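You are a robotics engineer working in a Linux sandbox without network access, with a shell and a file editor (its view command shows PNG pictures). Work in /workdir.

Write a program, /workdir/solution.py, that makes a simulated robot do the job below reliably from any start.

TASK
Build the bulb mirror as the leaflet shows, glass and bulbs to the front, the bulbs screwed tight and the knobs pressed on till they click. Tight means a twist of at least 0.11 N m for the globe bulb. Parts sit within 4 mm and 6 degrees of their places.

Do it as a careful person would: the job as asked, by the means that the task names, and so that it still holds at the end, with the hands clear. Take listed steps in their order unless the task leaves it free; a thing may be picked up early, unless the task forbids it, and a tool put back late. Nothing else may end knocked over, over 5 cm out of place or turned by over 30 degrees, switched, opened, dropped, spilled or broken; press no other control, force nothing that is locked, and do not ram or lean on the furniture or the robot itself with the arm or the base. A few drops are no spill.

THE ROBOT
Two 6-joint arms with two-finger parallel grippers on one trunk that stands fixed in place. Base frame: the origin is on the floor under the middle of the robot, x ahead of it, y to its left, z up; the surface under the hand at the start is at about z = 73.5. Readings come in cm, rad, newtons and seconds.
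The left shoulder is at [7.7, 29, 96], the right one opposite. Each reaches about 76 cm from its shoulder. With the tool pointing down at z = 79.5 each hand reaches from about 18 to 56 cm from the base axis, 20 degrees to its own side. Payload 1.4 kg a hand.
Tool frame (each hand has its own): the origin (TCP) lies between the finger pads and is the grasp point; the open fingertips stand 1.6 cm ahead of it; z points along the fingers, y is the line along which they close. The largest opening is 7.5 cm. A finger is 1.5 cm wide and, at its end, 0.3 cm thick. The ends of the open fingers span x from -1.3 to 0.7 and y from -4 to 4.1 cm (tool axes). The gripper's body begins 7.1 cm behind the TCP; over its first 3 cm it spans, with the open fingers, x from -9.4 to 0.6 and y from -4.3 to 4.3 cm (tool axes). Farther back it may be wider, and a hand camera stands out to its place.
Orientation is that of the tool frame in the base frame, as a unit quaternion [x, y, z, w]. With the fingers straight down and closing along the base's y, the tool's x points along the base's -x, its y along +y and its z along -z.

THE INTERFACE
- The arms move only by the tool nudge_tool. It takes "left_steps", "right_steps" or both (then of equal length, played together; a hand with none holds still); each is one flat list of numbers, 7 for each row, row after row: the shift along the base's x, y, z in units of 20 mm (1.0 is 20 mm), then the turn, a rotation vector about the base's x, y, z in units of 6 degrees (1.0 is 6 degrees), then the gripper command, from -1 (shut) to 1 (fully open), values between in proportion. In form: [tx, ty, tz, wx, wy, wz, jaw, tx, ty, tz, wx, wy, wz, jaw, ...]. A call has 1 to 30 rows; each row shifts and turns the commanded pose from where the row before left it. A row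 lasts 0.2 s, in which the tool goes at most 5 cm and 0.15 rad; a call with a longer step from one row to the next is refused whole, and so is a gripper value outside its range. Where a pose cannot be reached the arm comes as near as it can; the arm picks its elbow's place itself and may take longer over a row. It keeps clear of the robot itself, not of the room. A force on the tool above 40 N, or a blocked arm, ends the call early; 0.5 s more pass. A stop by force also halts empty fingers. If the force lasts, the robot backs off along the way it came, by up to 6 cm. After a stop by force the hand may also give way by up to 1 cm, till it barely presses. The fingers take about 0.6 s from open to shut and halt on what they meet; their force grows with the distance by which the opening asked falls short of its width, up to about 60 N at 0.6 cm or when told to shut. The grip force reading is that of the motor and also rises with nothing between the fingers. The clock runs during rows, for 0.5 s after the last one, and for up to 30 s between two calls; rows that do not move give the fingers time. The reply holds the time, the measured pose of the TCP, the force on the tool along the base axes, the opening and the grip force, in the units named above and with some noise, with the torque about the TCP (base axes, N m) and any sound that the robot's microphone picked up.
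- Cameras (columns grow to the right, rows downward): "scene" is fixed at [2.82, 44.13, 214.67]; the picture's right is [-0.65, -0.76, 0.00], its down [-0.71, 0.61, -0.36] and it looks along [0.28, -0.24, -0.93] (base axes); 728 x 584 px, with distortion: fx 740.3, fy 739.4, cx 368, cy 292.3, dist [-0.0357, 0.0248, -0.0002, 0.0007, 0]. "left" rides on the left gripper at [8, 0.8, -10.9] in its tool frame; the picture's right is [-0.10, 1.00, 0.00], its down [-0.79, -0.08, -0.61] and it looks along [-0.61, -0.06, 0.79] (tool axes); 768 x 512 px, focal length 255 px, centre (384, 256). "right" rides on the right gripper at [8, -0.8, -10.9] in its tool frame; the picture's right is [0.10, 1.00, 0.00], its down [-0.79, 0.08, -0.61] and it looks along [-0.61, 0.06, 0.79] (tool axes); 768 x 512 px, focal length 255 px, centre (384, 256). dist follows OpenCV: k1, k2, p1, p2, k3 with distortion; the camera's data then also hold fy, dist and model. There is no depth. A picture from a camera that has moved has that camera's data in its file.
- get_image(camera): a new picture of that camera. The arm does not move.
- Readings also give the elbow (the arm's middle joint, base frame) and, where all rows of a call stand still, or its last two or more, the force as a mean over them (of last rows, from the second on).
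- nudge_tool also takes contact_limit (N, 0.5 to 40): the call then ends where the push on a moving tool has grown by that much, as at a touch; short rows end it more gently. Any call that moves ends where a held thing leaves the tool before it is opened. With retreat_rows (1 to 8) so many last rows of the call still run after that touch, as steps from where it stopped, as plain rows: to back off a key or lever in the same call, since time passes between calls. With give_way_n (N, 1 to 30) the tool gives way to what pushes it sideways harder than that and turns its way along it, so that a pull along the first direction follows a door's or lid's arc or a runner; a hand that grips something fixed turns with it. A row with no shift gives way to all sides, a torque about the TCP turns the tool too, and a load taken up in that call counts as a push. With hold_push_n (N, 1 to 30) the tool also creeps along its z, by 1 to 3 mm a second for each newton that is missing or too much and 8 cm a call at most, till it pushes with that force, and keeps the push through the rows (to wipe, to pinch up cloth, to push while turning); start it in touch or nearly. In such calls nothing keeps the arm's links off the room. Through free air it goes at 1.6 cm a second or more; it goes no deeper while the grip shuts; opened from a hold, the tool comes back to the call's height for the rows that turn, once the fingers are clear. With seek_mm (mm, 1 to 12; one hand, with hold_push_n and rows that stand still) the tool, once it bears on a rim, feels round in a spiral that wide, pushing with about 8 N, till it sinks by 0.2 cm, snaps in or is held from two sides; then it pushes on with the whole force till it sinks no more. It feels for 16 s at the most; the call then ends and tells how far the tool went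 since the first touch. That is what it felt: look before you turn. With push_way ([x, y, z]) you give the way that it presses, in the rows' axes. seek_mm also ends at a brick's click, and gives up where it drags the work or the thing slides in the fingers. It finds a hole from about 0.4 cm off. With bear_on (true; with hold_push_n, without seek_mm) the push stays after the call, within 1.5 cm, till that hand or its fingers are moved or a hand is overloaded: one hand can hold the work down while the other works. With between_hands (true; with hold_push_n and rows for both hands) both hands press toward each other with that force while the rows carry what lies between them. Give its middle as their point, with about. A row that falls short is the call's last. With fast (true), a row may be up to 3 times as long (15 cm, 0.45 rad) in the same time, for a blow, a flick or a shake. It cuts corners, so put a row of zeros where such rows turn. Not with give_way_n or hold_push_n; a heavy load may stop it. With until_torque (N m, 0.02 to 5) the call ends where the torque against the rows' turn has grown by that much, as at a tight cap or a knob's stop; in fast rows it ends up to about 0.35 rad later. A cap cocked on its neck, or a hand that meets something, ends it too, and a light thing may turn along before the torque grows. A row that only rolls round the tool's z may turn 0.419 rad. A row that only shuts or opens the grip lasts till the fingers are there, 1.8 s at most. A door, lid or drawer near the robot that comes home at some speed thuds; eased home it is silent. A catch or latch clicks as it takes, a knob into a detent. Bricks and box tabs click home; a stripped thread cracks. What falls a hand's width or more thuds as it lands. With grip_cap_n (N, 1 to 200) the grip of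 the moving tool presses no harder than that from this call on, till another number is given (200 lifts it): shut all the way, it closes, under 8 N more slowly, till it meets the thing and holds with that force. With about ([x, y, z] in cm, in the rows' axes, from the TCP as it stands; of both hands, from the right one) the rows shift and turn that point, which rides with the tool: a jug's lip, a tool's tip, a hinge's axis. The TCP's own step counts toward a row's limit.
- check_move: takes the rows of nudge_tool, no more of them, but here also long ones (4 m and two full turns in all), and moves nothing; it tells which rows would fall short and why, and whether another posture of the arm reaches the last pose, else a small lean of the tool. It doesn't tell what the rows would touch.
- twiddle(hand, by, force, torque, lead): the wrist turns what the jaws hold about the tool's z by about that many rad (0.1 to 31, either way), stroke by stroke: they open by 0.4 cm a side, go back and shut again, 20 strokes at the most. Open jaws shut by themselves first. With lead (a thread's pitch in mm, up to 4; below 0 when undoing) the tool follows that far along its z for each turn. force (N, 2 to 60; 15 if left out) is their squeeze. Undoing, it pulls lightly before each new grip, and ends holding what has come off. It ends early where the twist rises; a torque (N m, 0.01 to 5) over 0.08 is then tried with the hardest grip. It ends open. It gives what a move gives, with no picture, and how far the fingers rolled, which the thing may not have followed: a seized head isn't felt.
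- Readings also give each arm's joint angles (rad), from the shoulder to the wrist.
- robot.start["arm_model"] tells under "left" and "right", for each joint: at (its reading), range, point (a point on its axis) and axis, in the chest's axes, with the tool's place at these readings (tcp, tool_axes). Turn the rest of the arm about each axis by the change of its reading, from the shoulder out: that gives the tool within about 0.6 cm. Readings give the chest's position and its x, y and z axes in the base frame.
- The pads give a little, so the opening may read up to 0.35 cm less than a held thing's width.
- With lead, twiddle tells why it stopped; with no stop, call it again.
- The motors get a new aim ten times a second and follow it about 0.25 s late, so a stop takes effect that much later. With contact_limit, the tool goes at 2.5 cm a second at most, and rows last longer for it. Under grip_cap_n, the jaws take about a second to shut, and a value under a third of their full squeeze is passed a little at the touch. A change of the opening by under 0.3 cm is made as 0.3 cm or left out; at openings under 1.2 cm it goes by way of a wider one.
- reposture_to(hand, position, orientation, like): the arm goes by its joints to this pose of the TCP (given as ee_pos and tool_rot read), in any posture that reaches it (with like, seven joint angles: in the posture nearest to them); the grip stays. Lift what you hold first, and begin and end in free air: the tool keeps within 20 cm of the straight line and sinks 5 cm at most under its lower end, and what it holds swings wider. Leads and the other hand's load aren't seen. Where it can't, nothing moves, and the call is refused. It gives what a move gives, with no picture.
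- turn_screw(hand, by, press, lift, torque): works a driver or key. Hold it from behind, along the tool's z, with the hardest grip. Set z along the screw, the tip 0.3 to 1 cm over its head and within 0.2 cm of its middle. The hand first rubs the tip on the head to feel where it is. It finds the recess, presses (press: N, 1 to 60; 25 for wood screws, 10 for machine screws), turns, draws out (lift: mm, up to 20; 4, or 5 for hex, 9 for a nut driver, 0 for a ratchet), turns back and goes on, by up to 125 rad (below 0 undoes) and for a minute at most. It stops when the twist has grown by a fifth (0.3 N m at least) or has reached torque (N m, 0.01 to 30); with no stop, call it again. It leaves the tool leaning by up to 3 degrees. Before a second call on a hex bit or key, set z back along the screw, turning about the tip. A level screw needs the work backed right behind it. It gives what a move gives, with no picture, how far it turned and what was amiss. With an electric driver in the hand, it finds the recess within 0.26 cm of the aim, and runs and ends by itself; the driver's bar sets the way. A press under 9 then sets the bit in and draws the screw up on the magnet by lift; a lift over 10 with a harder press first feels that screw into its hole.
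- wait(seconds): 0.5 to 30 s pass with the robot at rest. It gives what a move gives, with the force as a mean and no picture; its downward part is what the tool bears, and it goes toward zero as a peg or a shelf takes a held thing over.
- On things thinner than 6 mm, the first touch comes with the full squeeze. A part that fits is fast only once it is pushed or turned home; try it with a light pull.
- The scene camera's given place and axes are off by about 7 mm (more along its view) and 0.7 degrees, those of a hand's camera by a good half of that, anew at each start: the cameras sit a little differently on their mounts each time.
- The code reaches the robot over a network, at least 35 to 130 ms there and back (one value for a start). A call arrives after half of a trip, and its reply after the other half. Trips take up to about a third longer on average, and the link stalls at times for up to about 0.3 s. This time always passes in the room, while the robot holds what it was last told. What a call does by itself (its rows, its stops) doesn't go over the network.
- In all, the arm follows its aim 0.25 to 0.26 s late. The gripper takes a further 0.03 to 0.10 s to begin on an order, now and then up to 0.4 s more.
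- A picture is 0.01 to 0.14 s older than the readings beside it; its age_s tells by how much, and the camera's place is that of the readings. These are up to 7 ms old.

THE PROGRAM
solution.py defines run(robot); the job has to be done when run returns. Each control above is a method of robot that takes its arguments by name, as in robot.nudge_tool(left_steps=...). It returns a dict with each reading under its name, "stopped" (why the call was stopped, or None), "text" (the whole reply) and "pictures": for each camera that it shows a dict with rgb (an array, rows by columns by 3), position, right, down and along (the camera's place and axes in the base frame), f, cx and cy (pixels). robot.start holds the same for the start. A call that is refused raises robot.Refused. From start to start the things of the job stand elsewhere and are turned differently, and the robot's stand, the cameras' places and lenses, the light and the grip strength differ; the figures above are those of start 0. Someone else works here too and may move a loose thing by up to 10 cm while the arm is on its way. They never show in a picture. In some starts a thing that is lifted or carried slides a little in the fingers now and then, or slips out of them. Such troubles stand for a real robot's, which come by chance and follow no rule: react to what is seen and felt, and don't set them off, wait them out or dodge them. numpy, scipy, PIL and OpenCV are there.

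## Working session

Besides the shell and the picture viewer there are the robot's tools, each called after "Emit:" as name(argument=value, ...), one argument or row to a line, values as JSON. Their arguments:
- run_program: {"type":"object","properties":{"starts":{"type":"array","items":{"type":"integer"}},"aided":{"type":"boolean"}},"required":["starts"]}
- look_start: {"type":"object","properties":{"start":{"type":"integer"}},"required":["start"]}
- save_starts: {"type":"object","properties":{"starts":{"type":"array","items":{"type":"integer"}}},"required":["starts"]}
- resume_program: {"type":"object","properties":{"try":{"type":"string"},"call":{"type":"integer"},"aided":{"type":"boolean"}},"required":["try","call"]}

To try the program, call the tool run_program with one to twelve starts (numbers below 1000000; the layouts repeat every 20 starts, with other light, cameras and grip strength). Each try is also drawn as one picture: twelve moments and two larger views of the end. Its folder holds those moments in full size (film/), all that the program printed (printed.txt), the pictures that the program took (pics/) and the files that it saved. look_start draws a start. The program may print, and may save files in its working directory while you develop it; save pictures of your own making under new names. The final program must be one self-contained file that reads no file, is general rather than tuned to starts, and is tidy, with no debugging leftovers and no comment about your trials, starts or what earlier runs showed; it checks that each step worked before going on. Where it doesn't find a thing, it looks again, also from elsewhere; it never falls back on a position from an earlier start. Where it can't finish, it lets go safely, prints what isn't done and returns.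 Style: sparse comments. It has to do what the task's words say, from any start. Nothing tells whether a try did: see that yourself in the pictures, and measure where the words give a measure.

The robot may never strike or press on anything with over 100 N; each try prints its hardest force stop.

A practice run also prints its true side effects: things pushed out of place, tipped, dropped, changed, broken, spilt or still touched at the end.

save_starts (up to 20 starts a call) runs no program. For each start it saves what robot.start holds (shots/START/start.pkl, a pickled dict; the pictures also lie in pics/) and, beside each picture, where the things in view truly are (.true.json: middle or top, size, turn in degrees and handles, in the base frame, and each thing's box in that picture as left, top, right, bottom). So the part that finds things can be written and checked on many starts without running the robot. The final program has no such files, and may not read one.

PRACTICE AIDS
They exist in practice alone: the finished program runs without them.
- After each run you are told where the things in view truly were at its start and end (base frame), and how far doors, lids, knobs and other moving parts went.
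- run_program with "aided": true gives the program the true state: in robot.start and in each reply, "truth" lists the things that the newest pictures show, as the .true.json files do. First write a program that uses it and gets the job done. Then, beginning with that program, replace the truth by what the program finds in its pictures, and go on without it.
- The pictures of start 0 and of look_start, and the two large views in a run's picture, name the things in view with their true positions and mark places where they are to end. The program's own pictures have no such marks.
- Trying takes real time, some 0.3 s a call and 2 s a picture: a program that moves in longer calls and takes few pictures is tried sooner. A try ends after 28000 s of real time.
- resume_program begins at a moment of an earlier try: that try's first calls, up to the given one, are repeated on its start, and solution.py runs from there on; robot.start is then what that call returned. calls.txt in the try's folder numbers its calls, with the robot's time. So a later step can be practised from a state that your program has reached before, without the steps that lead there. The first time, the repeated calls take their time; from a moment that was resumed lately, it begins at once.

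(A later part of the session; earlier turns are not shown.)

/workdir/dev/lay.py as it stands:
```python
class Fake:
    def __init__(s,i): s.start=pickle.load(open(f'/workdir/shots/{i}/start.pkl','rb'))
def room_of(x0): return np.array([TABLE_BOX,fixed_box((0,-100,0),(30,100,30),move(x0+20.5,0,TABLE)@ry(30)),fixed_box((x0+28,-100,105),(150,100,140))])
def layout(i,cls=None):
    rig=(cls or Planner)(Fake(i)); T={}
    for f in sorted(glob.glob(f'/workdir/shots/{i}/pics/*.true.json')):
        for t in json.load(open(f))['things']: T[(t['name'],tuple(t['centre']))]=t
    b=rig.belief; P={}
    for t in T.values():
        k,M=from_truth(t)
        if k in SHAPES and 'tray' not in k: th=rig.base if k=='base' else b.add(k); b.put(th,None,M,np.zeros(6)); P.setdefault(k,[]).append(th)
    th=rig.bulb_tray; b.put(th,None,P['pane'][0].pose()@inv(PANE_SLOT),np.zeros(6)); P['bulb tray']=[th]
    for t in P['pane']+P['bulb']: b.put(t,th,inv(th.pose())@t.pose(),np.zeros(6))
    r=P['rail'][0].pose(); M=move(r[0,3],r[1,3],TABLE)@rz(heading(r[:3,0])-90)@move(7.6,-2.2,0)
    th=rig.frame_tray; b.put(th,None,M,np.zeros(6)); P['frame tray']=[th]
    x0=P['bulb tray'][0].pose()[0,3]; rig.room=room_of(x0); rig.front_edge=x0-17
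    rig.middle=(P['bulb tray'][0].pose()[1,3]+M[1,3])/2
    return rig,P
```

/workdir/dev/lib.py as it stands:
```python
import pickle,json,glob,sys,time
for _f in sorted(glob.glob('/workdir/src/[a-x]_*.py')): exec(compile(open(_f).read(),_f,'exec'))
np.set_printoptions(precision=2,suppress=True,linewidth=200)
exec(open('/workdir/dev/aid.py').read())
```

View /workdir/v/a.png

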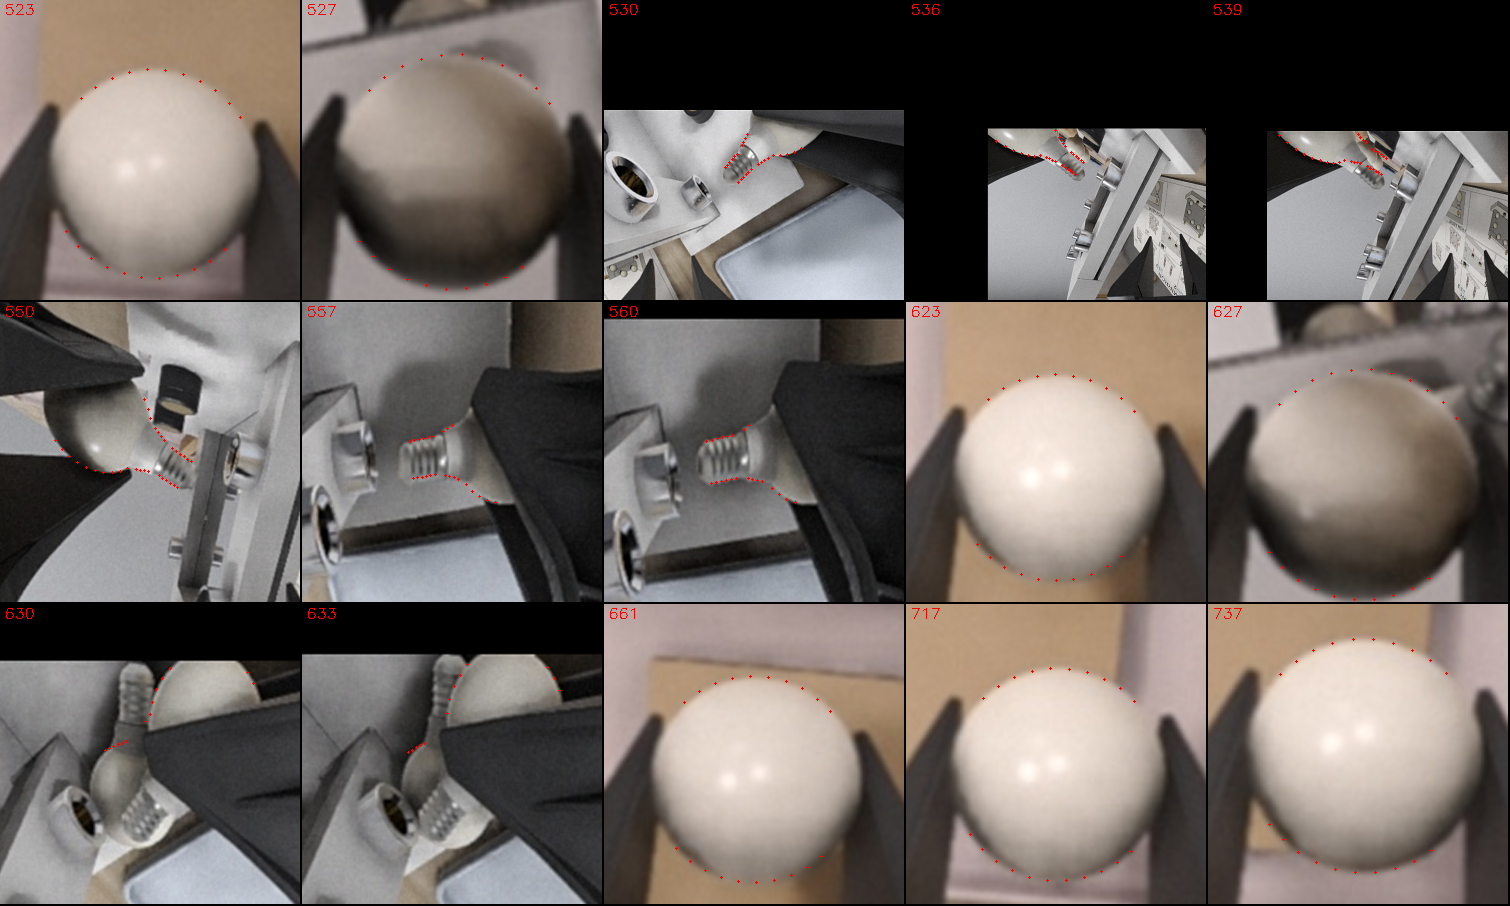

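```bash
cd /workdir; ls runs; grep -hE "^(press|first|started|released|near|stroke|TROUBLE|SEAT|left|   !)" runs/019*/printed.txt | cut -c1-150 | head -120
```

```text
002_start0
003_start0
004_start15
004_start2
004_start5
004_start9
005_start8
006_start8
007_start8
008_start8
009_start7
009_start8
010_start14
011_start14
012_start7
012_start8
013_start14
013_start9
014_start14
014_start9
015_start14
015_start9
016_start14
017_start14
018_start14
019_start14
020_start20
020_start21
020_start22
020_start23
020_start24
020_start25
020_start26
020_start27
020_start28
020_start29
021_start3
021_start5
021_start7
022_start5
023_start5
024_start5
SEAT 8 bulb right 0.8
near 457 d [-0.06  0.36  1.57] [ 0.1 -0.5  0.7] sd [1.7 0.8 0.6] F [ 0.7   0.4  -0.08] gap 3.82
near 458 d [-0.11 -0.47  1.54] [ 0.7 -0.2 -0.3] sd [1.7 0.9 0.7] F [ 0.92 -0.4  -0.46] gap 3.82
near 459 d [0.11 0.18 1.66] [ 0.5 -0.2  0. ] sd [1.7 0.9 0.7] F [-2.07 -2.11 -0.75] gap 3.82
near 460 d [-0.04  0.19  1.52] [ 0.5 -0.4 -0.1] sd [1.8 0.9 0.7] F [1.29 0.6  0.44] gap 3.82
press 461 d [ 0.04 -0.04  1.25] [ 0.3 -0.3  0.1] sd [1.8 1.  0.7] F [-1.1  -1.5  -0.02] gap 3.82 -0.5
press 462 d [-0.05 -0.08  0.88] [ 0.  -0.   0.2] sd [1.8 1.  0.7] F [-1.47 -2.61 -0.73] gap 3.82 -1.2
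press 463 d [ 0.07 -0.    0.56] [-0.3  0.2  0.3] sd [1.8 1.  0.7] F [-2.54 -2.09  1.03] gap 3.82 0.6
press 464 d [-0.05  0.03  0.4 ] [-0.6  0.4  0.7] sd [1.8 1.  0.7] F [ 2.17 -0.86  3.79] gap 3.82 3.3
first 465 d [ 0.09 -0.05  0.27] [  -0.    -0.6 -104.3] sd [1.3 1.8 0.8] F [1.2  1.43 2.83] gap 3.82 105.0
stroke 0 104 209 True [0.18 1.61 0.69] [-0.09 -0.05  0.08] 3.78
stroke 1 104 313 True [0.58 2.51 0.69] [-0.11 -0.11  0.06] 3.86
stroke 2 104 417 True [-1.73 -0.42 -2.05] [-0.    0.    0.08] 3.74
stroke 3 104 522 True [-1.28 -0.7  -0.64] [0.03 0.06 0.05] 3.82
stroke 4 105 626 True [-1.81 -0.13 -2.66] [-0.03  0.05  0.1 ] 3.82
   !500 stopped in row 20 (right hand): the torque grew by the amount asked; the commanded pose is now the measured one stopped in row 20 (right hand)
stroke 5 103 729 False [0.28 0.8  0.5 ] [-0.07 -0.06  0.06] 3.82
   !505 stopped in row 5 (right hand): the torque grew by the amount asked; the commanded pose is now the measured one stopped in row 5 (right hand): 
stroke 6 1 731 False [ 1.51 -0.71 -0.34] [-0.06 -0.04  0.02] 3.86
left 508 d [0.05 0.05 0.18] [ 0.   0.4 -0.1] sd [0.5 0.5 0.4] F [ 2.81  1.29 -0.23] gap 5.03
SEAT 9 bulb right 0.5
near 524 d [ 0.09 -0.    1.67] [-0.1  0.   0.2] sd [1.7 0.8 0.7] F [-0.8  -0.5  -0.02] gap 3.74
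press 525 d [0.01 0.   1.33] [-0.2  0.3 -0.3] sd [1.7 0.8 0.7] F [1.06 0.61 1.23] gap 3.74 1.2
press 526 d [-0.05  0.01  0.88] [-0.1  0.3  0.1] sd [1.7 0.8 0.7] F [0.46 0.21 1.21] gap 3.74 1.2
press 527 d [0.04 0.02 0.67] [-0.3  0.   0.6] sd [1.7 0.8 0.7] F [0.02 2.35 5.58] gap 3.74 5.6
first 529 d [ 0.17 -0.09  0.57] [  -0.4   -0.7 -119.7] sd [1.5 1.6 1. ] F [0.86 2.61 1.31] gap 3.74 120.3
stroke 0 119 239 True [-0.17  0.59 -1.11] [ 0.03 -0.01  0.05] 3.78
stroke 1 119 358 True [0.28 0.5  0.51] [-0.   -0.05  0.02] 3.86
stroke 2 119 477 True [-0.17  0.09 -1.01] [-0.    0.02  0.07] 3.78
stroke 3 120 597 True [-0.38  1.79 -0.73] [0.05 0.05 0.05] 3.78
stroke 4 119 716 True [0.66 2.21 1.1 ] [-0.07 -0.12  0.06] 3.82
   !564 stopped in row 12 (right hand): the torque grew by the amount asked; the commanded pose is now the measured one stopped in row 12 (right hand)
stroke 5 55 771 False [1.69 0.6  0.25] [ 0.04 -0.02 -0.04] 3.74
   !569 stopped in row 6 (right hand): the torque grew by the amount asked; the commanded pose is now the measured one stopped in row 6 (right hand): 
stroke 6 6 777 False [ 0.22 -0.01 -0.69] [ 0.02 -0.02  0.14] 3.78
left 572 d [0.02 0.01 0.08] [-0.1 -0.1 -0.1] sd [0.5 0.5 0.5] F [ 0.12 -1.41 -0.58] gap 4.99
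SEAT 10 bulb right 1.3
near 589 d [-0.05  0.09  1.6 ] [ 0.  -0.1 -0.7] sd [1.5 1.  0.6] F [2.29 1.   0.18] gap 3.78
press 590 d [ 0.02 -0.01  1.25] [-0.2 -0.  -0.3] sd [1.6 1.1 0.6] F [2.46 1.21 1.18] gap 3.78 1.0
press 591 d [ 0.1  -0.12  0.9 ] [-0.1  0.2  0.8] sd [1.6 1.1 0.6] F [1.27 0.   0.95] gap 3.78 0.8
press 592 d [-0.09  0.03  0.6 ] [0.  0.2 0.5] sd [1.6 1.1 0.6] F [ 2.44 -0.19  1.79] gap 3.78 1.6
press 593 d [-0.07 -0.    0.39] [0.  0.1 0.6] sd [1.6 1.1 0.6] F [0.75 2.42 4.32] gap 3.78 4.1
first 595 d [0.12 0.07 0.16] [   0.3   -0.3 -119.5] sd [1.7 1.4 0.8] F [0.58 2.01 3.31] gap 3.78 120.2
stroke 0 119 239 True [0.29 2.3  0.1 ] [-0.08 -0.02  0.09] 3.78
stroke 1 120 359 True [0.88 1.6  0.71] [-0.17 -0.13  0.08] 3.78
stroke 2 119 478 True [0.17 2.71 1.09] [-0.21 -0.03  0.1 ] 3.78
stroke 3 119 598 True [0.97 1.11 1.32] [-0.21 -0.06  0.08] 3.74
   !624 stopped in row 21 (right hand): the torque grew by the amount asked; the commanded pose is now the measured one stopped in row 21 (right hand)
stroke 4 115 713 False [0.68 1.3  0.91] [0.01 0.02 0.18] 3.74
   !629 stopped in row 4 (right hand): the torque grew by the amount asked; the commanded pose is now the measured one stopped in row 4 (right hand): 
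stroke 5 1 714 False [1.96 0.41 1.45] [-0.    0.    0.07] 3.78
left 632 d [ 0.05  0.07 -0.12] [-0.3  0.5 -0.1] sd [0.5 0.5 0.3] F [-0.88 -0.31 -0.72] gap 4.99
SEAT 11 bulb right 1.1
near 649 d [0.04 0.1  1.65] [ 0.1 -0.  -0.2] sd [1.6 1.  0.6] F [0.45 0.81 1.41] gap 3.74
press 650 d [-0.02 -0.09  1.33] [ 0.1  0.  -0. ] sd [1.6 1.  0.6] F [-0.33  1.8   0.88] gap 3.74 -0.5
press 651 d [-0.05  0.08  0.91] [ 0.3  0.2 -0.5] sd [1.6 1.  0.6] F [-0.04 -0.9   1.1 ] gap 3.74 -0.3
press 652 d [ 0.1  -0.    0.68] [0.1 0.1 0.3] sd [1.6 1.  0.6] F [0.49 1.91 2.91] gap 3.74 1.5
press 653 d [0.07 0.11 0.36] [ 0.2 -0.1  0.3] sd [1.6 1.1 0.6] F [0.7  1.81 2.62] gap 3.74 1.2
first 654 d [0.2  0.08 0.11] [  0.3  -0.5 -89.9] sd [1.3 1.8 0.7] F [0.09 3.11 3.09] gap 3.74 90.1
stroke 0 89 179 True [0.1 0.1 0. ] [-0.05 -0.12  0.06] 3.74
stroke 1 90 270 True [ 0.33  1.6  -0.7 ] [ 0.03 -0.04  0.09] 3.74
stroke 2 89 359 True [0.48 2.4  0.41] [-0.08 -0.03  0.04] 3.74
stroke 3 90 449 True [1.07 2.5  0.63] [ 0.03 -0.02  0.08] 3.74
stroke 4 90 538 True [1.15 1.41 1.24] [-0.13 -0.06  0.04] 3.74
stroke 5 89 628 True [0.99 1.6  0.33] [-0.   -0.08  0.07] 3.74
stroke 6 89 717 True [0.44 2.81 1.6 ] [-0.15 -0.08  0.23] 3.74
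   !697 stopped in row 4 (right hand): the torque grew by the amount asked; the commanded pose is now the measured one stopped in row 4 (right hand): 
stroke 7 9 725 False [-0.03  1.3   0.79] [-0.1  -0.01 -0.01] 3.74
   !702 stopped in row 10 (right hand): the torque grew by the amount asked; the commanded pose is now the measured one stopped in row 10 (right hand)
stroke 8 18 743 False [ 0.5   0.6  -0.08] [-0.   -0.01  0.03] 3.82
left 705 d [ 0.12  0.01 -0.13] [-0.4  0.5 -0.1] sd [0.5 0.5 0.3] F [-0.88 -1.61 -0.81] gap 4.95
SEAT 12 bulb right 1.8
near 723 d [0.01 0.02 1.61] [ 0.  -0.1 -0.1] sd [1.7 0.6 0.5] F [0.79 0.3  0.42] gap 3.78
press 724 d [-0.08  0.03  1.23] [ 0.   0.5 -0.1] sd [1.7 0.6 0.5] F [-0.92  0.5   0.57] gap 3.78 0.2
press 725 d [0.05 0.13 0.78] [ 0.2  0.  -0.5] sd [1.7 0.7 0.5] F [1.88 0.31 0.65] gap 3.78 0.2
press 726 d [-0.01  0.11  0.51] [ 0.1 -0.2 -0. ] sd [1.7 0.7 0.5] F [0.96 1.91 1.51] gap 3.78 1.1
press 727 d [-0.03  0.08  0.35] [ 0.2 -0.3  0.4] sd [1.7 0.7 0.5] F [1.44 3.62 1.91] gap 3.78 1.5
first 729 d [ 0.02 -0.31  0.19] [  -0.5    0.6 -149.6] sd [1.8 1.1 0.7] F [-1.12  1.7   0.66] gap 3.78 150.0
stroke 0 151 301 True [0.37 2.71 0.79] [ 0.08 -0.01  0.04] 3.82
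```

```bash
cd /workdir; cat src/h_plan.py
```

```text
# ---------------------------------------------------------------- planning

FOOTPRINT = np.c_[np.stack(grid(np.linspace(-13.5, 13.5, 15), np.linspace(-5, 5, 6), [1.6]), 1), np.full(90, 1.3)]


def best_sequence(values, trips, tolls):
    """The column for each row that gives the most value less the cost of the trips, beginning at column 0."""
    total, choices = values[-1], []
    for row, toll in zip(values[-2::-1], tolls[::-1]):
        onward = total - toll * trips
        total = row + onward.max(1)
        choices.append(onward.argmax(1))
    plan = [(total - trips[0]).argmax()]
    for choice in choices[::-1]:
        plan.append(choice[plan[-1]])
    return plan


class Planner(Finder):
    """Chooses hands, grasps and where the mirror stands."""

    def __init__(self, robot):
        super().__init__(robot)
        self.seats, self.front_edge, self.middle, self.homes = mirror_seats(), None, None, {}

    def group(self, thing):
        return [t for t in self.belief.things if t.known and thing in (t, t.parent)]

    def mirror(self):
        return self.group(self.base)

    def free_arms(self):
        return [arm for arm in self.belief.arms if not self.held(arm)]

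    def seat_pose(self, seat):
        """Where a seat truly is, given how the parts that carry it stand."""
        hosts = [host.thing.pose() @ inv(host.local) for host in seat.hosts] or [self.base.pose()]
        if len(hosts) == 1:
            return hosts[0] @ seat.local
        keys = apply(seat.local, seat.how.keys + Z * seat.how.stroke)
        a, b = apply(hosts[1], keys[0]), apply(hosts[0], keys[1])
        return move((a + b) / 2) @ rz(heading(b - a)) @ move(-keys.mean(0)) @ seat.local

    def rate_seat(self, arm, seat, stand=None, grasp=None):
        """Ease of each twin and grasp at a seat, with the earlier seats filled."""
        stand = self.base.pose() if stand is None else stand
        before = self.seats[:self.seats.index(seat)]
        gone = self.loose(*{s.kind for s in before if not s.done} - {seat.kind}) + [seat.thing]
        mirror = np.vstack([self.base.boxes(EYE)] + [s.boxes() for s in before])
        boxes = np.vstack([self.obstacles(arm, gone + self.mirror(), other_arm=False), shifted(stand, mirror)])
        poses, wanted = (seat.poses, seat.free) if grasp is None else (seat.approach(grasp[None]), True)
        return comfort(self, arm, stand @ poses, boxes, seat.how.width + 0.8, wanted=wanted)

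    def offset(self, tray):
        return norm(difference(tray.pose(), self.homes[tray])[:2]) if tray in self.homes else 0

    def pulls(self, thing):
        """The distances by which the tray of a large part can be drawn toward the robot."""
        tray = thing.parent
        if tray is None or thing.kind in SMALL:
            return [0]
        most = min(10.5 - self.offset(tray), tray.pose()[0, 3] - 38)
        return np.linspace(0, most, int(most / 3.6) + 2) if most > 1.5 else [0]

    def supply_costs(self, thing, ignore=(), pull=None):
        """For each arm, what it costs to get a part into each grasp."""
        if pull is None:
            each = [self.supply_costs(thing, ignore, pull) for pull in self.pulls(thing)]
            return {arm: np.min([costs[arm] for costs in each], 0) for arm in self.belief.arms}
        how, carrier, costs = HANDLING[thing.kind], thing.parent or thing, {}
        home = carrier.local
        carrier.local = home @ move(0, -pull, 0)
        ease = {arm: rate_picks(self, arm, thing, ignore=ignore).max(0) for arm in self.belief.arms}
        carrier.local = home
        direct = {arm: np.where(ease[arm] > 0, np.maximum(1.4 - ease[arm], 0) / 2, 20) for arm in ease}
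        for arm in self.belief.arms:
            if thing.kind in SMALL or thing.kind == 'rail':
                regrasp = 1.0 + direct[arm].min() if thing.kind != 'rail' else 20
            else:
                regrasp = np.where(how.pairings(), (2.3 + 0.2 * how.costs + direct[self.other(arm)])[:, None], 20).min(0)
            costs[arm] = np.minimum(direct[arm], regrasp) + (0.4 + pull / 40) * (pull > 0)
        return costs

    def supplies(self, seats):
        """The supply costs for each of the coming seats, with the easiest parts used first."""
        costs, gone = [], []
        for kind, group in itertools.groupby(seats, lambda seat: seat.kind):
            parts, count = self.loose(kind), len(list(group))
            each = sorted((self.supply_costs(thing, gone) for thing in parts),
                          key=lambda cost: sum(c.mean() for c in cost.values()))
            costs += (each + [{arm: np.zeros(1) for arm in self.belief.arms}] * count)[:count]
            gone += parts
        return costs

    def stands(self, ignore):
        """Poses of the base on the free table between the trays."""
        x, y, yaw = grid(self.front_edge + np.arange(6, 34, 2), self.middle + np.arange(-10, 11, 2),
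                         np.arange(-60, 61, 10))
        T = move(x, y, TABLE) @ rz(yaw - 90)
        parts = [t.boxes() for t in self.loose('post', 'rail')] + [TRUNK]
        return T[self.fits(T, ignore, 0.8) & (room_for(T, FOOTPRINT, np.vstack(parts)) > 2.8)]

    def leeway(self, T, ignore=()):
        """Free space round the base at each of the poses T."""
        boxes = [self.obstacles(None, [*self.mirror(), *ignore], other_arm=False)[1:], TRUNK]
        boxes += [tray.boxes(home) for tray, home in self.homes.items()]
        return np.minimum(room_for(T, FOOTPRINT, np.vstack(boxes)), T[..., 0, 3] - self.front_edge - 4.5)

    def fits(self, T, ignore, berth):
        return self.leeway(T, ignore) > berth

    def presentable(self, T):
        """Whether the mirror may be left there: facing the robot, and all on the table."""
        return (abs(heading(T[:, :3, 1])) < 36) & (placed(T, FOOTPRINT)[..., 0].min(-1) > self.front_edge - 0.5)

    def reach_merits(self, seat, supply, T):
        """How well a seat is served at each stand, going by the arms' reach alone."""
        best = np.full(len(T), -9.0)
        for arm in self.belief.arms:
            free = seat.free & (supply[arm] < 5)
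            poses = (inv(arm.root) @ T)[:, None, None] @ seat.poses[free]
            cramped = ((poses @ inv(FLANGE))[..., :3, 3] < (23, 99, 92)).all(-1)
            room = joint_room(inverse(arm.side, poses) - arm.errors[0]) - 2 - 99 * cramped
            ease = np.full((len(T),) + free.shape, -9.0)
            ease[:, free] = ease_of(room.min(-1))
            best = np.maximum(best, (seat.merit(ease.swapaxes(0, 1))[0] - supply[arm]).max(1))
        return best

    def choose_stand(self, seats):
        """Plans where the base stands for each coming seat; gives the way to the first stand and the seats it serves."""
        small, here = self.loose(*SMALL), self.base.pose()
        T = np.concatenate([[here], self.stands(small)])
        supplies, merits = self.supplies(seats), np.ones((len(seats), len(T)))
        for row, seat, supply in zip(merits, seats, supplies):
            if seat.kind not in ('knob', 'finial'):
                allowed = np.flatnonzero(self.presentable(T) | (seat.kind != 'bulb'))
                row[:] = -9
                for part in np.array_split(allowed, len(allowed) // 100 + 1):
                    row[part] = self.reach_merits(seat, supply, T[part])
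        apart = cdist(T[:, :2, 3], T[:, :2, 3]) / 30 + cdist(T[:, :2, 0], T[:, :2, 0]) / 3
        trips = (1.4 + apart + 0.7 * ~self.fits(T, [], 0.8)) * (1 - np.eye(len(T)))
        checked = merits < -2
        for attempt in range(60):
            values = np.where(merits > -2, merits + (0.1 + attempt / 100) * checked, -30)
            plan = best_sequence(values, trips, [1.3 + 2 * (a.kind == b.kind) for a, b in zip(seats, seats[1:])])
            count = np.argmax(np.r_[np.diff(plan) != 0, True]) + 1
            fresh = [(i, k) for i, k in enumerate(plan[:count if attempt > 15 else None]) if not checked[i, k]]
            for i, k in fresh:
                merit = max((seats[i].merit(self.rate_seat(arm, seats[i], T[k]))[0] - supplies[i][arm]).max()
                            for arm in self.belief.arms)
                checked[i, k], merits[i, k] = True, min(merit + 1.5, 1) if seats[i].kind in ('knob', 'finial') else merit
            if not fresh and merits[0, plan[0]] > -2:
                way = self.drag_way(T[plan[0]], small) if plan[0] else T[:1]
                if way is not None:
                    return way, seats[:count]
                trips[0, plan[0]] = 99
        raise NoPlan(f'there is no place for the mirror from which a {seats[0].kind} can be fitted')

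    def drag_way(self, goal, ignore):
        """Close poses along which the base can slide to a goal, or None."""
        start, rng = level(self.base.pose()), self.belief.rng
        yaw = wrap(heading(goal[:3, 0]) - heading(start[:3, 0]))
        best = None
        for attempt in range(60):
            centres = [start[:3, 3], goal[:3, 3]]
            shares = [0, 1]
            if attempt:
                via = np.r_[max(goal[0, 3] + rng.normal(0, 4), self.front_edge + 6), self.middle + rng.normal(0, 2), TABLE]
                centres[1:1], shares[1:1] = [via, via], [rng.random() * 0.3, 1 - rng.random() * 0.3]
            knots = np.c_[centres, np.array(shares) * yaw / 4]
            knots = np.vstack([knots[:1]] + [subdivide(a, b, 0.7)[1:] for a, b in zip(knots, knots[1:])])
            way = move(knots[:, :3]) @ rz(heading(start[:3, 0]) + knots[:, 3] * 4)
            if self.fits(way[2:], ignore, 0.1).all():
                cost = len(way) + 30 * (not self.fits(way[2:], [], 0.1).all()) \
                    + 20 * (not self.fits(way[4:], ignore, 0.7).all() if len(way) > 4 else 0)
                if best is None or cost < best[0]:
                    best = cost, way
                if cost == len(way) and not attempt:
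                    break

    def choose_handle(self, thing, way, handles, costs, opening, berth=0.0):
        """The arm and the tool pose on the base or tray that follow a way farthest, and how many poses that is."""
        riders = np.vstack([t.boxes(EYE if t is thing else t.local) for t in self.group(thing)])
        riders = np.delete(riders, 0 if thing is self.base else 2, 0) + np.r_[np.zeros(15), berth]
        poses, options = stack(handles, handles @ move(0, 0, -4)), []
        for arm in self.free_arms():
            boxes = self.obstacles(arm, self.group(thing), other_arm=False)
            count, least, going = np.zeros(len(handles), int), np.full(len(handles), 9.0), True
            for i in sorted({*range(0, len(way), 3), len(way) - 1}):
                near = np.vstack([boxes, shifted(way[i], riders)])
                ease = comfort(self, arm, way[i] @ poses, near, opening, wanted=going)
                going = ease > 0
                count[going], least[going] = i + 1, np.minimum(least, ease)[going]
            score = count / len(way) * 8 + least * (count > 0) - costs
            options.append((score.max(), arm, handles[score.argmax()], count[score.argmax()]))
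        return max(options, key=lambda option: option[0])[1:]

    def rate_push(self, start, k, length=None):
        """Arm, tool pose just off the base and the number of strides for which push k is possible."""
        way = start @ PUSH_ARCS[k, :length]
        way = way[:1 + np.argmin(np.r_[self.fits(way[1:], [], min(self.leeway(start) - 0.1, 0.6)), False])]
        handles, costs = fingertip_handles()
        arm, handle, count = self.choose_handle(self.base, way, PUSH_PLACES[k] @ STANDOFF @ handles, costs, 0, 1.3)
        return arm, handle, max(count - 1, 0)

    def plan_push(self, goal):
        """Index and length of the first of two pushes that bring the base nearest to a goal; None if none gains."""
        start, ends = level(self.base.pose()), PUSH_ARCS[:, 1:]
        rest, effort = planar(inv(start @ ends) @ goal), 1.1 + np.arange(ends.shape[1]) / 30
        second = cdist(rest.reshape(-1, 3), planar(ends).reshape(-1, 3)).reshape(ends.shape[:2] * 2) + effort
        costs = np.minimum(second, norm(rest)[..., None, None]) + effort[:, None, None]
        tried = set()
        for attempt in range(150):
            k, i, m, j = np.unravel_index(costs.argmin(), costs.shape)
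            if costs[k, i, m, j] > norm(planar(inv(start) @ goal)):
                break
            if k not in tried:
                tried.add(k)
                costs[k, self.rate_push(start, k)[2]:] = 99
                continue
            last = second[k, i, m, j] >= norm(rest[k, i]) or attempt > 90
            count = j + 1 if last else self.rate_push(start @ ends[k, i], m)[2]
            if count > j:
                return k, i + 2
            near = slice(max(i - 4, 0), i + 5)
            costs[k, near, m, count:] += 5
        return None

    def tray_pull(self, thing, arm, merit):
        """How far a part's tray has to come forward for the part to be gripped well."""
        return max(self.pulls(thing), key=lambda pull: (merit - self.supply_costs(thing, pull=pull)[arm]).max())

    def choose_part(self, seat):
        """The part and the arm for a seat, with the merit of each grasp there; None where nothing serves."""
        merits = {arm: seat.merit(self.rate_seat(arm, seat))[0] for arm in self.belief.arms}
        options = []
        for thing in self.loose(seat.kind):
            for arm, costs in self.supply_costs(thing).items():
                options.append(((merits[arm] - costs).max(), thing, arm, merits[arm]))
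        best = max(options, key=lambda option: option[0], default=[-9])
        return best[1:] if best[0] > -2 else None

    def plan_handover(self, thing, arm, merit, gives):
        """The giver's grasp, this hand's grasp and the pose in which a part changes hands."""
        how, giver, rng = HANDLING[thing.kind], self.other(arm), self.belief.rng
        boxes = np.vstack([self.obstacles(arm, [thing], other_arm=False), TRUNK])
        pairs = np.argwhere(how.pairings() & (gives > -6)[:, None] & (merit > -2))
        count = 2500
        for i, j in pairs[np.argsort(-gives[pairs[:, 0]] - merit[pairs[:, 1]])][:80]:
            tilt = 14 if thing.kind == 'pane' else 60
            T = move(rng.uniform((27, -20, 86), (52, 25, 104), (count, 3))) @ rz(rng.uniform(0, 360, count)) \
                @ rx(rng.normal(0, tilt, count)) @ ry(rng.normal(0, tilt, count)) @ move(-centre_of(thing))
            q = [hand.solve(T[:, None] @ G @ move(0, 0, [0, -4])) for hand, G in zip((giver, arm), how.grasps[[i, j]])]
            room = np.minimum(joint_room(q[0]).min(1), joint_room(q[1]).min(1))
            order = np.argsort(-np.minimum(room, 14) - 40 * T[:, 2, 2] * (thing.kind == 'pane'))
            for k in order[room[order] > 6][:60]:
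                if room_for(T[k], thing.shape.probes, boxes) > 2.5 \
                        and self.clearance(giver, q[0][k], boxes[:-2]).min() > 1.5 \
                        and self.clearance(arm, q[1][k], boxes[:-2]).min() > 1.5 \
                        and self.clearance(arm, q[1][k], giver.boxes(q[0][k, 0], 1), how.width + 2).min() > 0.4:
                    return i, j, T[k]
        raise NoPlan(f'the {thing.kind} cannot be passed from hand to hand')

    def plan_relay(self, thing, arm, carries, merit=None, avoid=()):
        """A grasp with which to move a small part, and a free spot from which a grasp of merit can take it."""
        how, rng, count = HANDLING[thing.kind], self.belief.rng, 600
        boxes = np.vstack([self.obstacles(arm, [thing], other_arm=False), TRUNK, *avoid])
        spots = np.c_[self.front_edge + rng.uniform(3, 34, count), self.middle + arm.side * rng.uniform(-12, 46, count),
                      np.full(count, TABLE)]
        spots[:, 2] = self.floor_at(spots)
        free = room_for(move(spots), np.array([[0, 0, 1.5, 1.2]]), boxes[boxes[:, 11] + boxes[:, 14] > TABLE + 1])
        spots = spots[free > 2]
        options = []
        for spot in spots[np.argsort(norm(spots - thing.pose()[:3, 3]))][::max(1, len(spots) // 24)]:
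            there = rate_picks(self, arm, thing, move(spot))
            carry = carries + there.max(0)
            score = carry.max() + (0 if merit is None else (there.max(0) + merit).max())
            options.append((score - 0.025 * len(options), carry.argmax(), move(spot) @ how.twins[there[:, carry.argmax()].argmax()]))
        best = max(options, key=lambda option: option[0], default=[-9])
        if best[0] < -2:
            raise NoPlan(f'there is no free spot for the {thing.kind}')
        return best[1:]
```

```bash
cd /workdir; grep -hE "^(press|first|started|released|near|stroke|TROUBLE|SEAT|left|   !|  look)" runs/019*/printed.txt | awk '/SEAT 12/{f=1} f' | cut -c1-170 | head -60; cat dev/plan0.py | head -70; cat dev/planall.sh
```

```text
SEAT 12 bulb right 1.8
  look 709 r bu0.54/2/2 bu0.66/1/0 bu0.79/2/1
  look 711 r bu0.46/1/1 bu0.63/1/1 bu0.80/0/1
  look 717 r bu0.56/1/1 ba0.68/1/1 bu0.87/1/1 bu0.73/1/2
  look 720 r ra0.77/1/1 po0.74/1/1 kn0.89/2/1 kn0.87/1/1 ba0.82/1/0 pa0.80/1/1 fr0.85/0/1 bu0.61/1/0 bu0.62/1/0 bu0.73/0/1
  look 722 r ra0.76/1/1 po0.76/1/0 kn0.87/1/1 ba0.79/0/0 pa0.84/0/1 fr0.86/0/0 bu0.58/0/0 bu0.73/1/0 bu0.77/0/1
near 723 d [0.01 0.02 1.61] [ 0.  -0.1 -0.1] sd [1.7 0.6 0.5] F [0.79 0.3  0.42] gap 3.78
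press 724 d [-0.08  0.03  1.23] [ 0.   0.5 -0.1] sd [1.7 0.6 0.5] F [-0.92  0.5   0.57] gap 3.78 0.2
press 725 d [0.05 0.13 0.78] [ 0.2  0.  -0.5] sd [1.7 0.7 0.5] F [1.88 0.31 0.65] gap 3.78 0.2
press 726 d [-0.01  0.11  0.51] [ 0.1 -0.2 -0. ] sd [1.7 0.7 0.5] F [0.96 1.91 1.51] gap 3.78 1.1
press 727 d [-0.03  0.08  0.35] [ 0.2 -0.3  0.4] sd [1.7 0.7 0.5] F [1.44 3.62 1.91] gap 3.78 1.5
first 729 d [ 0.02 -0.31  0.19] [  -0.5    0.6 -149.6] sd [1.8 1.1 0.7] F [-1.12  1.7   0.66] gap 3.78 150.0
  look 732 r ra0.74/1/2 bu0.59/1/1 po0.75/1/1 po0.60/1/1 kn0.80/3/1 kn0.90/1/1 pa0.87/1/1 bu0.62/1/1 bu0.80/1/1 bu0.85/1/1 bu0.54/0/0 fi0.55/1/1 ba0.70/1/0 bu0.37/2/1
  look 734 r ra0.75/1/2 po0.77/1/1 kn0.85/1/1 ba0.75/1/0 pa0.84/1/1 fr0.85/0/1 bu0.58/0/0 bu0.24/1/1
stroke 0 151 301 True [0.37 2.71 0.79] [ 0.08 -0.01  0.04] 3.82
  look 739 r ra0.77/1/2 bu0.58/1/1 po0.72/0/1 po0.63/1/1 kn0.77/1/1 kn0.90/1/1 pa0.78/0/1 bu0.29/1/1 bu0.80/0/0 bu0.73/3/1 bu0.47/0/0 bu0.13/1/1 ba0.69/1/0
  look 741 r ra0.74/2/2 po0.52/1/1 kn0.84/2/1 ba0.55/1/0 pa0.83/1/1 fr0.85/0/1 bu0.56/1/0 bu0.23/0/1
exec(open('/workdir/dev/lib.py').read()); exec(open('/workdir/dev/lay.py').read())
f=lambda T:'(%.0f,%.0f|%.0f)'%(*T[:2,3],heading(T[:3,1]))
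def plan(i):
    global s,P,seat,way
    t0=time.time(); s,P=layout(i); s.load_trays(); out=[f(s.base.pose())]; served=[]
    try:
        for k,seat in enumerate(s.seats):
            how=seat.how
            for kk,tray in ((3,s.bulb_tray),(4,s.frame_tray)):
                if k==kk and tray in s.homes:
                    way=tray.local@move(0,np.linspace(0,s.offset(tray),12),0); a,G,w,n=s.choose_handle(tray,way); out.append('back%s%d'%(a.name[0],n)); tray.local=s.homes[tray]
            for att in range(2):
                c=s.choose_part(seat) if seat in served else None
                if c: break
                way,served=s.choose_stand(s.seats[k:]); out.append('STAND'+f(way[-1])+('!' if len(way)>2 and not s.fits(way[2:],[],0.1).all() else ''))
                for _ in range(6):
                    if len(way)<2: break
                    a,G,w,n=s.choose_handle(s.base,way); out.append('d%s%d/%d'%(a.name[0],n,len(way))); s.base.local=way[n-1]; way=way[n-1:]
            thing,arm,merit=c
            if pull:=s.tray_pull(thing,arm,merit):
                tray=thing.parent; s.homes.setdefault(tray,tray.pose())
                way=tray.local@move(0,np.linspace(0,-pull,12),0); a,G,w,n=s.choose_handle(tray,way); out.append('PULL%.0f%s%d'%(pull,a.name[0],n)); tray.local=way[-1]
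            tag=seat.kind[:2]+arm.name[0].upper()+'%.1f'%merit.max(); ease=rate_picks(s,arm,thing).max(0)
            if (merit+np.where(ease>0,ease/2,-20)).max()<(-2 if thing.kind not in SMALL else max(merit.max()-.5,-2)):
                if thing.kind in SMALL: g,T=s.plan_relay(thing,arm,ease-how.costs,merit); tag+='+relay'
                else: a,b,T=s.plan_handover(thing,arm,merit,rate_picks(s,s.other(arm),thing).max(0)-how.costs); tag+='+hand'
            elif thing.kind not in SMALL: j=(merit+np.where(ease>0,ease/2,-20)).argmax(); tag+='(%.1f,%.1f)'%(merit[j],ease[j])
            out.append(tag); s.belief.put(thing,s.base,seat.local,np.zeros(6)); seat.thing=thing; seat.done=True
    except Failed as e: out.append('FAIL '+str(e))
    print(i,'%.0fs'%(time.time()-t0),' '.join(out),flush=True)
if __name__=='__main__':
    for i in map(int,sys.argv[1:]): plan(i)
cd /workdir; (timeout 560 python dev/plan0.py 0 1 2 3 4 5 6 7 8 9 > /tmp/a.txt 2>&1 &  timeout 560 python dev/plan0.py 10 11 12 13 14 15 16 17 18 19 > /tmp/b.txt 2>&1; wait); cat /tmp/a.txt /tmp/b.txt
```

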